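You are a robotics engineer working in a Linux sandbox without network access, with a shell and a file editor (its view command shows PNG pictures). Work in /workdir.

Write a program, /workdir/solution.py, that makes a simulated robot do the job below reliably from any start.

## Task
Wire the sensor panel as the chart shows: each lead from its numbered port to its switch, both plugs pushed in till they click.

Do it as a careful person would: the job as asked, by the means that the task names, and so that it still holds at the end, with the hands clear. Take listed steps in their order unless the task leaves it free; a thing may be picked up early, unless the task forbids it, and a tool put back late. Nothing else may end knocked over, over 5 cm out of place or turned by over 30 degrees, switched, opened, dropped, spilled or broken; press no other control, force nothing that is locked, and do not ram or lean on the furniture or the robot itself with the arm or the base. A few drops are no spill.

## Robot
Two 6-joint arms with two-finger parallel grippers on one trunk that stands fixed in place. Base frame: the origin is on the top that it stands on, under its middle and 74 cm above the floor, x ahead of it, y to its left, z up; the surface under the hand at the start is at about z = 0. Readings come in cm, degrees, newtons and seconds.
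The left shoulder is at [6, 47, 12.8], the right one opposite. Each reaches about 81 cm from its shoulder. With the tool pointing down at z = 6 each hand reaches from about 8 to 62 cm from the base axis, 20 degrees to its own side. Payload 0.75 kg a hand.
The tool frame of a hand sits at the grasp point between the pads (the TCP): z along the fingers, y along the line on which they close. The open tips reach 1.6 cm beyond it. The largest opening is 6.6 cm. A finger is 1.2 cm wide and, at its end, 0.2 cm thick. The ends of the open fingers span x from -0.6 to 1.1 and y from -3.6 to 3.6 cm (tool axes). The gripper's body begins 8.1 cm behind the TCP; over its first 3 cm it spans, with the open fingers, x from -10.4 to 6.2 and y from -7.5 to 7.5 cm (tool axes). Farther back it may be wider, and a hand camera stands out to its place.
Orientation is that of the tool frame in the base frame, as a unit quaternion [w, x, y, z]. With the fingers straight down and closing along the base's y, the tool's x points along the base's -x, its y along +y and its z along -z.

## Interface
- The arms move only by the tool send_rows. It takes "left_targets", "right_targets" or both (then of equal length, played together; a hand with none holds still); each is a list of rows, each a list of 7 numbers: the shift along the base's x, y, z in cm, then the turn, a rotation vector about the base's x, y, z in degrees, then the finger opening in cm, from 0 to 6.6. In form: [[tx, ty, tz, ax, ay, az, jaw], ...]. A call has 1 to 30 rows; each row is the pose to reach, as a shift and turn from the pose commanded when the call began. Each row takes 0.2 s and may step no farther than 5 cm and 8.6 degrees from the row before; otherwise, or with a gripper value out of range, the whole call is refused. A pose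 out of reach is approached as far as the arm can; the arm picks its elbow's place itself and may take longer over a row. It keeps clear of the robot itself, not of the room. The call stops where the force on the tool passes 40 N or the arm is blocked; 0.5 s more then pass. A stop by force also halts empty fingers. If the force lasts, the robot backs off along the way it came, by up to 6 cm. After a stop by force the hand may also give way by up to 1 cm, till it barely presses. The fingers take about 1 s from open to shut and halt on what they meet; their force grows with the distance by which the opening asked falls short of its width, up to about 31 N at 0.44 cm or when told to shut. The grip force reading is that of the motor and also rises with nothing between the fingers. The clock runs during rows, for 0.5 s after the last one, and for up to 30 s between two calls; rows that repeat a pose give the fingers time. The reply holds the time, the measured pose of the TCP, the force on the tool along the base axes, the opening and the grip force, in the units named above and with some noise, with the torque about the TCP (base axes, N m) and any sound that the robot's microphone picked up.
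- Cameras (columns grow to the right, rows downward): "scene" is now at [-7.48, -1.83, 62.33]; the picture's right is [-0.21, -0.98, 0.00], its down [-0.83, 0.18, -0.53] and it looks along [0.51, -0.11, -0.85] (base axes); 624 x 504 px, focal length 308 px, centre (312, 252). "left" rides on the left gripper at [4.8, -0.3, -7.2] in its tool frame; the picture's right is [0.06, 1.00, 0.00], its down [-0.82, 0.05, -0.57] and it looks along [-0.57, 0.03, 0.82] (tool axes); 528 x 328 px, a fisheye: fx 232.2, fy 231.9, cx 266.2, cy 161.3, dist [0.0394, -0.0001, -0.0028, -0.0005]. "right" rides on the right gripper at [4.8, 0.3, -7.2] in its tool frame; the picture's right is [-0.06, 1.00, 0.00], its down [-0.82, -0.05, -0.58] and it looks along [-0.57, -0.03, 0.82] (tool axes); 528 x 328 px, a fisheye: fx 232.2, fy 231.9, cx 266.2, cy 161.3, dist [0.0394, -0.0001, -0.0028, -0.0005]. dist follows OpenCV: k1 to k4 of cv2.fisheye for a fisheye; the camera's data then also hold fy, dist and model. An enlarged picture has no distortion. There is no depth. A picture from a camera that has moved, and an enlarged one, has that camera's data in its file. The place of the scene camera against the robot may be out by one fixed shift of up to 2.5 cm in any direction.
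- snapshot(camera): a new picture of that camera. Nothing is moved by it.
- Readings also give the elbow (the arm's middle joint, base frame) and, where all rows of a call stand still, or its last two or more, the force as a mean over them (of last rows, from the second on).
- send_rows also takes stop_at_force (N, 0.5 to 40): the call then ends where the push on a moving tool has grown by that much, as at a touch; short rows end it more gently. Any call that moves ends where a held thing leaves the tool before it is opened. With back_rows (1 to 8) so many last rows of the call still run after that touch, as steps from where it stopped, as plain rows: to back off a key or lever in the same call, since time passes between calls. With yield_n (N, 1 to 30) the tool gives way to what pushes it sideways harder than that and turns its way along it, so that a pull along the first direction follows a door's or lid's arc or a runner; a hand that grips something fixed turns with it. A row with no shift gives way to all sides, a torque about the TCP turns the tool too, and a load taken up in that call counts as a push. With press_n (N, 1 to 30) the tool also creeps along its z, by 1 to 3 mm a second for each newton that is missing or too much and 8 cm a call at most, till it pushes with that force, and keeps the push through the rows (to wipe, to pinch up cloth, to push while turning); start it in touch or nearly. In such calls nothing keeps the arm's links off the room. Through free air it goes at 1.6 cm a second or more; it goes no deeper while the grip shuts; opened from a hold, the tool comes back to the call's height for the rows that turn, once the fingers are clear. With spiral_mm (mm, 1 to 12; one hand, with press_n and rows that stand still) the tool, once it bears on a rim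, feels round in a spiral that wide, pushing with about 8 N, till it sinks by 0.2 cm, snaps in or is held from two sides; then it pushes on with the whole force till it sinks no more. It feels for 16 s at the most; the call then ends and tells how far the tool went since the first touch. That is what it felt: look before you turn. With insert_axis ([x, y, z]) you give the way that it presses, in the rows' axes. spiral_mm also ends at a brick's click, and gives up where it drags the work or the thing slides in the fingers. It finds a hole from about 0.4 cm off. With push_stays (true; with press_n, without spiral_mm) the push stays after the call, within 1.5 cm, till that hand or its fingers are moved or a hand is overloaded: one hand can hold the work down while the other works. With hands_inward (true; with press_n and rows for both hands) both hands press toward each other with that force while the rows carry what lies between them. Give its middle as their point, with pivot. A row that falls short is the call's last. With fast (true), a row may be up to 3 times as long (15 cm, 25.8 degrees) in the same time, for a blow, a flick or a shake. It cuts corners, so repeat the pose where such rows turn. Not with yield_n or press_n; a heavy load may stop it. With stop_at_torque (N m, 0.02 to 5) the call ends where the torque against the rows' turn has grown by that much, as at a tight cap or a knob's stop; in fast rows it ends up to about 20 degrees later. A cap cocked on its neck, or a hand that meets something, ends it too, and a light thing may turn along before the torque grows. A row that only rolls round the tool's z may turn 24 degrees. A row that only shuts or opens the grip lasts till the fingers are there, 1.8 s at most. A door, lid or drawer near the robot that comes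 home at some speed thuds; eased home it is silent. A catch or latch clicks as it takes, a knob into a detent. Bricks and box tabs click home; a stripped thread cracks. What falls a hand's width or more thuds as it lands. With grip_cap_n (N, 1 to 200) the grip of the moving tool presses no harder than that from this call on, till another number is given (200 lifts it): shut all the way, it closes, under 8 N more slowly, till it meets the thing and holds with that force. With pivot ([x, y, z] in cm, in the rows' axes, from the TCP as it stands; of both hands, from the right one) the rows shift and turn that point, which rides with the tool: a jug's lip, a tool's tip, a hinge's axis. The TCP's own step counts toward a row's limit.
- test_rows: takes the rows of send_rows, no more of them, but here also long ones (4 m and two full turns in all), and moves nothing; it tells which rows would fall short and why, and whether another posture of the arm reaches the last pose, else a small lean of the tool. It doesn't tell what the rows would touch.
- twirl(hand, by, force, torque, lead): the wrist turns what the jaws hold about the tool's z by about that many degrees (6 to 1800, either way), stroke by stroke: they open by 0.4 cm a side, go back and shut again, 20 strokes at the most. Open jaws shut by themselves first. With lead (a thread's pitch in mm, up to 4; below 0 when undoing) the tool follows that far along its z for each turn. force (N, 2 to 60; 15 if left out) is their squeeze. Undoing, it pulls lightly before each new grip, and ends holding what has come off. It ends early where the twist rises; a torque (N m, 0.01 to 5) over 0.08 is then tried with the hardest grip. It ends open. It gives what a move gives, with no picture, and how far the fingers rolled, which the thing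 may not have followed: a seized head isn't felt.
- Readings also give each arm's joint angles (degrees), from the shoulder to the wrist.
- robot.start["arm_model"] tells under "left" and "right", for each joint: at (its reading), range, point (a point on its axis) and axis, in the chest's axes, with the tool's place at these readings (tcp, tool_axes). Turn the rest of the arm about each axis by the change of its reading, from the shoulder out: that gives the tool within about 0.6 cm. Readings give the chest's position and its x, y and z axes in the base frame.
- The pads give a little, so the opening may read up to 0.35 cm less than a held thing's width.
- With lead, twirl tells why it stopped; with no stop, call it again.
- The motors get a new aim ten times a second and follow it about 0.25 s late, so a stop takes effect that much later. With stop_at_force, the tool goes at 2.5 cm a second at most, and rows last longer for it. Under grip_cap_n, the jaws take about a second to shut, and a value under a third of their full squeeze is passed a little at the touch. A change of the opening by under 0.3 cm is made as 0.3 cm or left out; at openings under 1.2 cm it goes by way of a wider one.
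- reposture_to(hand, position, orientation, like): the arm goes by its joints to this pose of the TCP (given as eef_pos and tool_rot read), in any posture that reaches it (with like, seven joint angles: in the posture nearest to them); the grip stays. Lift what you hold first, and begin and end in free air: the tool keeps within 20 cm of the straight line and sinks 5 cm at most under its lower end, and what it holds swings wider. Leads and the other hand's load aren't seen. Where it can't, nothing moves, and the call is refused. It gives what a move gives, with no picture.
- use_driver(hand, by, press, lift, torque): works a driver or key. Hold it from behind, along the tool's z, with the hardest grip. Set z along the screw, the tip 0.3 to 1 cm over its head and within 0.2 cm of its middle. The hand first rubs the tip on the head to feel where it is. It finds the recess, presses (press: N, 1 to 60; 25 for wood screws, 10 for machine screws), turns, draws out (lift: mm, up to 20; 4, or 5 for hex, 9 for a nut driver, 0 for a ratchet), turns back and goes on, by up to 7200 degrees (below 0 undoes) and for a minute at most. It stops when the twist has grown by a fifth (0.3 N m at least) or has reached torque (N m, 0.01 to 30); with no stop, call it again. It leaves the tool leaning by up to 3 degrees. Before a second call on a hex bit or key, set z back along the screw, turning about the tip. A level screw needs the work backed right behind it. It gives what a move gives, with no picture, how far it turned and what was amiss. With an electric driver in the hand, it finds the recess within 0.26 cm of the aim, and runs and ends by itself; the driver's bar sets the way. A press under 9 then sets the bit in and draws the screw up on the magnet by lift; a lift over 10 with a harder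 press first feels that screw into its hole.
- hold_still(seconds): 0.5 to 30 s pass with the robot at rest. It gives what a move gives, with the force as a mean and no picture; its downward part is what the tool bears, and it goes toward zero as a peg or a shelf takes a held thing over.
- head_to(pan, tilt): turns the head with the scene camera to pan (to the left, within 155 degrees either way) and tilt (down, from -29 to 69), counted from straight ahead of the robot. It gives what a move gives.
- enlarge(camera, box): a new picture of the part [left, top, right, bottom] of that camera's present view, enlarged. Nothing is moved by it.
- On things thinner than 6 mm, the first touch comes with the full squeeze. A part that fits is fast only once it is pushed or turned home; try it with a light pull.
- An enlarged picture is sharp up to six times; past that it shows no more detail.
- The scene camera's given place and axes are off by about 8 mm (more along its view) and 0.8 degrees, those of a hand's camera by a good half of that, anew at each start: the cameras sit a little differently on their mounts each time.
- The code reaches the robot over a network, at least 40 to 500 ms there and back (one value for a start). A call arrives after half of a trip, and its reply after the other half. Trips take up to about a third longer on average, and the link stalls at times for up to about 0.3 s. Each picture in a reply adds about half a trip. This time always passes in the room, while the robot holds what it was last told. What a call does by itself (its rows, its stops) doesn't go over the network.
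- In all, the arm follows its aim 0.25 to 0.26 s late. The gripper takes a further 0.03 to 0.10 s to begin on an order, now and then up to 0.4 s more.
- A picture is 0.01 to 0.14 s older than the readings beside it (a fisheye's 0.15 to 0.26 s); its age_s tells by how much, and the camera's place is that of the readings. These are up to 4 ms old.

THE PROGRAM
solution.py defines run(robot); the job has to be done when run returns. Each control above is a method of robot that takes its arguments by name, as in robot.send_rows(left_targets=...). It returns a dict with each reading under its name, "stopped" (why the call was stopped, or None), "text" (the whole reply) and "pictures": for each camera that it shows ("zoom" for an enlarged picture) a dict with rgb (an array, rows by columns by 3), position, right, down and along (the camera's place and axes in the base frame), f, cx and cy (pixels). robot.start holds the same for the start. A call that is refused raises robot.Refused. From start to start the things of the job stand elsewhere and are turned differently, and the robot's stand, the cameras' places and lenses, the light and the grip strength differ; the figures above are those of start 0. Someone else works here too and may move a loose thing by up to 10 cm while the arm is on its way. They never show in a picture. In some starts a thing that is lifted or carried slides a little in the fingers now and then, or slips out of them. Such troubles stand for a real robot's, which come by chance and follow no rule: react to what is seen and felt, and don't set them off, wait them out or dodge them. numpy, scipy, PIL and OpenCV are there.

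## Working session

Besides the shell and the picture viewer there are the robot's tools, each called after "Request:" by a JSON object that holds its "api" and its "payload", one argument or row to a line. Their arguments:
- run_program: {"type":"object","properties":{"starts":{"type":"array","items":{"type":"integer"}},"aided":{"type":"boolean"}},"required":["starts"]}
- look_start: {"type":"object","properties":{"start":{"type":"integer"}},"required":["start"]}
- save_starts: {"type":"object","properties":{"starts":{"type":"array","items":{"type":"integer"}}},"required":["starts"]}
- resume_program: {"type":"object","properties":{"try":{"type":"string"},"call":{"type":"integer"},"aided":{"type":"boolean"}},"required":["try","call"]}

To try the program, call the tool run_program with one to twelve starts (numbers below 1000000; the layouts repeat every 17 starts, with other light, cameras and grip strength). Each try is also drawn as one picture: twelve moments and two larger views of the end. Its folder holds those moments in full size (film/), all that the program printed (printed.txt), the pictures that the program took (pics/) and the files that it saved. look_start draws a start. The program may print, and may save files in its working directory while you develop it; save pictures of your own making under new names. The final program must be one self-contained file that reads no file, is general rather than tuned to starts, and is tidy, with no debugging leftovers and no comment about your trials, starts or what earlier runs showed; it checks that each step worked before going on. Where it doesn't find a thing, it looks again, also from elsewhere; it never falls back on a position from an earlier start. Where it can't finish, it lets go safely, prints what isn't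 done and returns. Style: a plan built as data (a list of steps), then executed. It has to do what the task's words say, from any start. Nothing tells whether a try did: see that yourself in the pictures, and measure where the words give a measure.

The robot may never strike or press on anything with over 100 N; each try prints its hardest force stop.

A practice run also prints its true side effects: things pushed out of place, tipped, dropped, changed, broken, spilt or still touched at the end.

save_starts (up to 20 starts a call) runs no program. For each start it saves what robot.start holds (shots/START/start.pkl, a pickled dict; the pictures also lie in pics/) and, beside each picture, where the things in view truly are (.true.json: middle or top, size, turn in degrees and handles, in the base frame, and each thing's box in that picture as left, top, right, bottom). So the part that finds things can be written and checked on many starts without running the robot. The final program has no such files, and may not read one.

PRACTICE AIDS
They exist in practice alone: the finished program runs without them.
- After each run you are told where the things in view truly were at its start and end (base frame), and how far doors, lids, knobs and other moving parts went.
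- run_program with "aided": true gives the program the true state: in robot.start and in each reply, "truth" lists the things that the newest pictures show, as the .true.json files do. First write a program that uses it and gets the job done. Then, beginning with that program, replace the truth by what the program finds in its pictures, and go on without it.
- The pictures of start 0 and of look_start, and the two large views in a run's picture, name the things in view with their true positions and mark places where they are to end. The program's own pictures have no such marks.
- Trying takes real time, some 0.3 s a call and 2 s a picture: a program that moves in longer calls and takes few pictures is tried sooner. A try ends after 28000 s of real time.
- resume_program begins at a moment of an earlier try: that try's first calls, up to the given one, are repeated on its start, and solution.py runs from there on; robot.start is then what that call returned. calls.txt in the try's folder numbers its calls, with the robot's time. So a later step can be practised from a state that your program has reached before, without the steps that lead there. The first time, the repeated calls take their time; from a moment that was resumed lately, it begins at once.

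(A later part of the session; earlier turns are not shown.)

View /workdir/v/a.png

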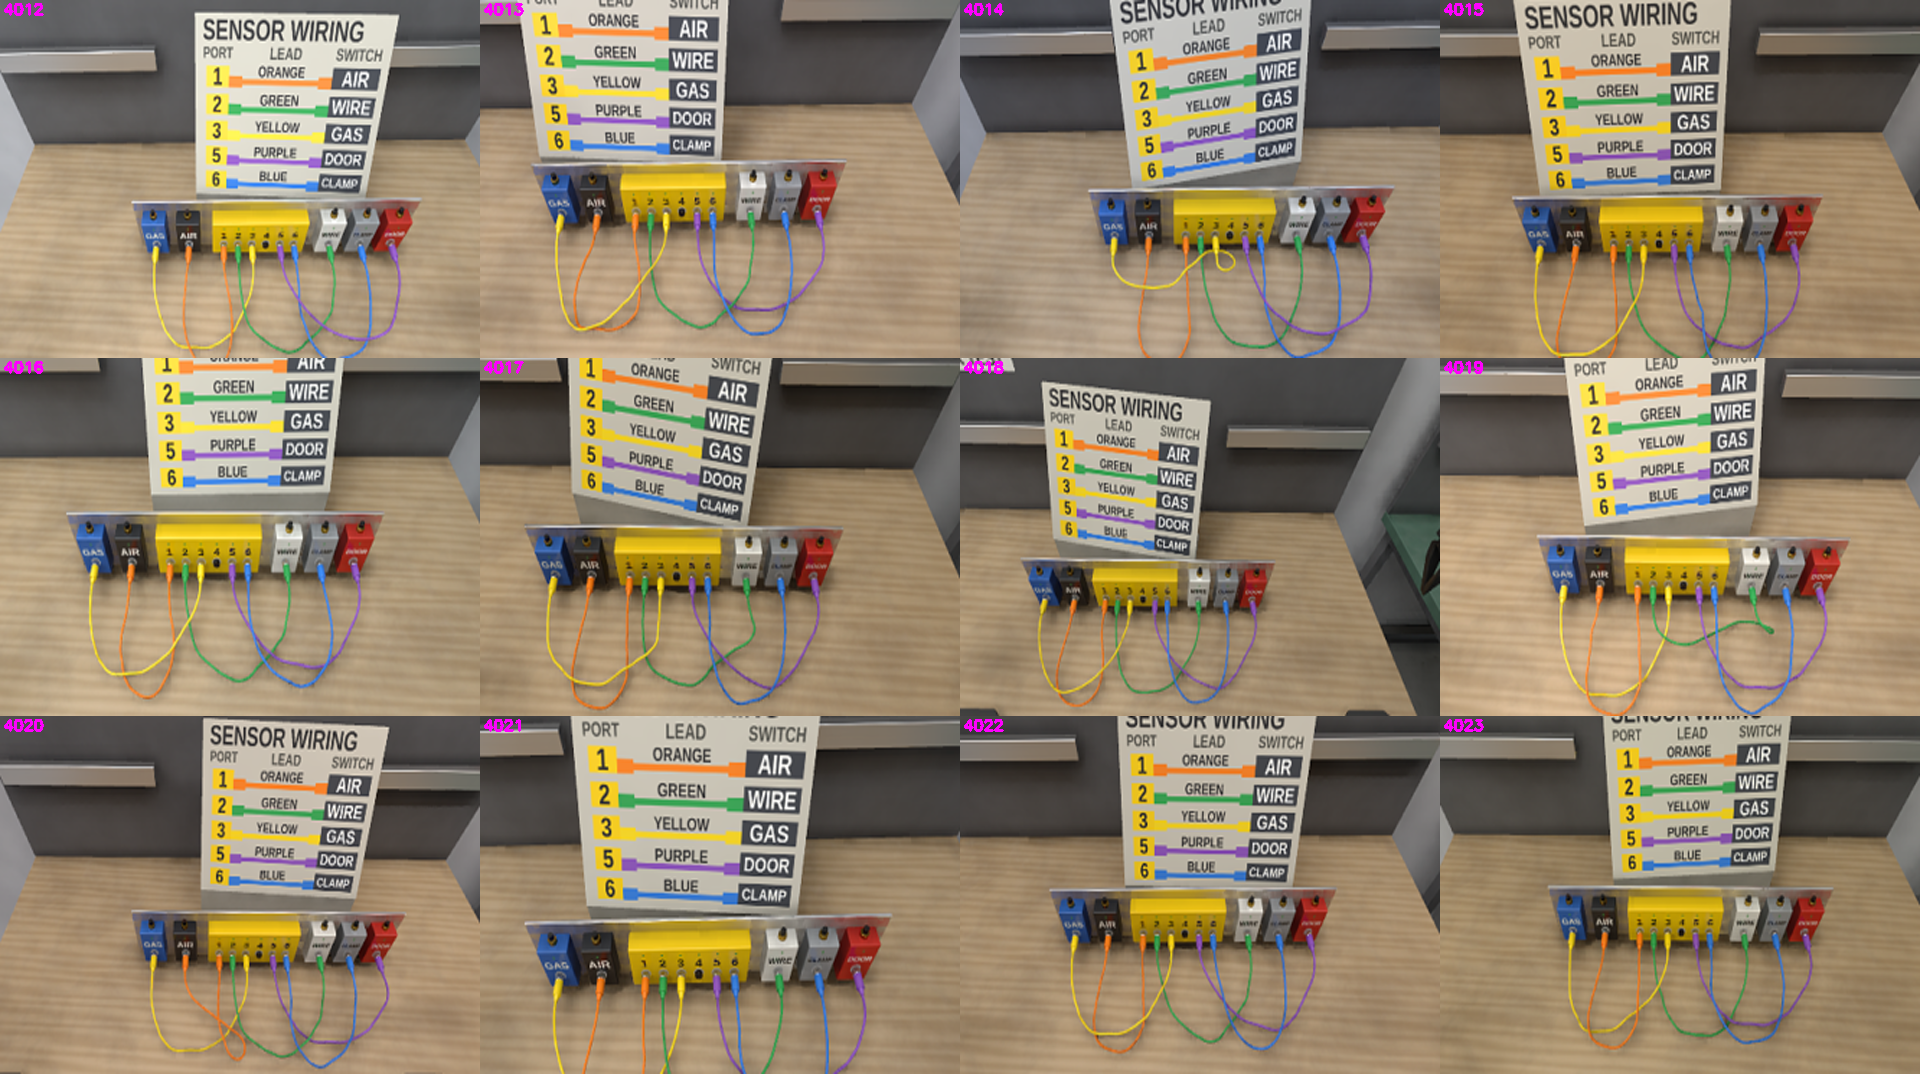

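```bash
cd /workdir && for p in $(ls runs | cut -d_ -f1 | sort -u); do d=$(ls -d runs/${p}_* | head -1); n=$(ls -d runs/${p}_* | wc -l); t=$(grep -c -i "truth" $d/solution.py 2>/dev/null); echo "$p n=$n truthrefs=$t $(ls -d runs/${p}_* | sed 's/.*_start//' | tr '\n' ' ' | cut -c1-70) | $(head -1 $d/calls.txt | cut -c1-80)"; done 2>/dev/null | cut -c1-170
```

```text
002 n=1 truthrefs=1 0  | 1 0.1 s enlarge
003 n=1 truthrefs=2 0  | 1 0.1 s snapshot
004 n=1 truthrefs=5 0  | 1 0.1 s enlarge
005 n=1 truthrefs=5 0  | 1 0.1 s enlarge
006 n=3 truthrefs=5 0 2 6  | 1 2.2 s send_rows
007 n=2 truthrefs=5 0 6  | 1 2.2 s send_rows
008 n=1 truthrefs=5 0  | 1 2.2 s send_rows
009 n=3 truthrefs=5 0 28 6  | 1 1.2 s send_rows
010 n=1 truthrefs=6 0  | 1 0.1 s enlarge
011 n=1 truthrefs=6 0  | 1 0.1 s enlarge
012 n=1 truthrefs=6 0  | 1 0.1 s enlarge
013 n=9 truthrefs=7 0 1 2 3 4 5 6 7 8  | 1 1.2 s send_rows
014 n=8 truthrefs=7 10 11 12 13 14 15 16 9  | 1 2.4 s send_rows
015 n=1 truthrefs=5 0  | 1 1.6 s head_to
016 n=1 truthrefs=5 0  | 1 1.6 s head_to
017 n=1 truthrefs=2 0  | 1 1.4 s send_rows
018 n=1 truthrefs=2 0  | 1 1.4 s send_rows
019 n=1 truthrefs=2 0  | 1 1.5 s send_rows
020 n=1 truthrefs=2 0  | 1 1.5 s send_rows
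021 n=1 truthrefs=2 0  | 1 1.4 s send_rows
022 n=1 truthrefs=2 0  | 1 1.5 s send_rows
023 n=1 truthrefs=2 0  | 1 1.4 s send_rows
024 n=4 truthrefs=2 1 2 3 4  | 1 3.9 s send_rows
025 n=6 truthrefs=2 10 5 6 7 8 9  | 1 3.4 s send_rows
026 n=7 truthrefs=2 11 12 13 14 15 16 5  | 1 4.2 s send_rows
027 n=6 truthrefs=2 1 14 15 16 5 8  | 1 3.8 s send_rows
028 n=1 truthrefs=0 16  | 1 3.6 s send_rows
029 n=1 truthrefs=2 16  | 1 3.6 s send_rows
030 n=1 truthrefs=2 16  | 1 3.6 s send_rows
031 n=2 truthrefs=2 15 16  | 1 3.2 s send_rows
032 n=4 truthrefs=2 10 13 15 16  | 1 3.4 s send_rows
033 n=8 truthrefs=2 17 19 20 21 23 24 26 29  | 1 1.5 s send_rows
034 n=6 truthrefs=2 11 19 2 23 24 6  | 1 4.0 s send_rows
035 n=9 truthrefs=2 18 22 23 25 27 30 31 32 33  | 1 2.6 s send_rows
036 n=12 truthrefs=2 30 34 35 36 37 38 39 40 41 42 43 44  | 1 2.8 s send_rows
040 n=12 truthrefs=2 103 120 150 39 42 43 45 46 47 48 49 50  | 1 2.3 s send_rows
041 n=4 truthrefs=4 18 32 48 49  | 1 2.7 s send_rows
042 n=12 truthrefs=2 51 52 53 54 55 56 57 58 59 60 61 62  | 1 3.1 s send_rows
043 n=12 truthrefs=2 63 64 65 66 67 68 69 70 72 75 76 83  | 1 2.4 s send_rows
044 n=12 truthrefs=2 71 72 73 74 77 78 79 80 81 82 84 85  | 1 3.0 s send_rows
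045 n=1 truthrefs=0 85  | 1 4.6 s send_rows
046 n=12 truthrefs=2 77 84 85 86 87 88 89 90 91 92 93 94  | 1 3.3 s send_rows
047 n=12 truthrefs=2 104 105 106 107 108 91 93 95 96 97 98 99  | 1 3.2 s send_rows
048 n=12 truthrefs=0 1000 1001 1002 1003 1004 1005 1006 1007 1008 1009 1010 1011  | 1 3.0 s send_rows
049 n=12 truthrefs=0 1012 1013 1014 1015 1016 1017 1018 1019 1020 1021 1022 1023  | 1 2.6 s send_rows
050 n=1 truthrefs=0 1016  | 1 2.7 s send_rows
051 n=1 truthrefs=0 1016  | 1 2.7 s send_rows
052 n=12 truthrefs=2 1012 153 155 156 159 160 162 167 170 176 177 184  | 1 2.6 s send_rows
054 n=12 truthrefs=2 1012 1016 159 162 184 39 51 59 62 69 85 96  | 1 2.6 s send_rows
055 n=1 truthrefs=2 162  | 1 2.4 s send_rows
056 n=12 truthrefs=0 2000 2001 2002 2003 2004 2005 2006 2007 2008 2009 2010 2011  | 1 3.4 s send_rows
057 n=12 truthrefs=0 2012 2013 2014 2015 2016 2017 2018 2019 2020 2021 2022 2023  | 1 2.4 s send_rows
058 n=1 truthrefs=2 2020  | 1 3.1 s send_rows
059 n=1 truthrefs=2 2020  | 1 3.1 s send_rows
060 n=1 truthrefs=2 2020  | 1 3.1 s send_rows
061 n=12 truthrefs=2 196 201 204 213 218 221 230 235 252 269 286 303  | 1 2.7 s send_rows
062 n=12 truthrefs=0 3000 3001 3002 3003 3004 3005 3006 3007 3008 3009 3010 3011  | 1 3.1 s send_rows
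063 n=1 truthrefs=2 3006  | 1 3.7 s send_rows
064 n=1 truthrefs=2 14  | 1 4.3 s send_rows
065 n=1 truthrefs=2 3006  | 1 3.7 s send_rows
066 n=1 truthrefs=2 14  | 1 4.3 s send_rows
067 n=12 truthrefs=2 315 320 323 332 337 340 349 354 357 371 388 405  | 1 2.7 s send_rows
068 n=12 truthrefs=0 4000 4001 4002 4003 4004 4005 4006 4007 4008 4009 4010 4011  | 1 2.3 s send_rows
069 n=1 truthrefs=2 9  | 1 3.0 s send_rows
070 n=1 truthrefs=2 4004  | 1 2.6 s send_rows
071 n=12 truthrefs=0 4012 4013 4014 4015 4016 4017 4018 4019 4020 4021 4022 4023  | 1 3.3 s send_rows
```

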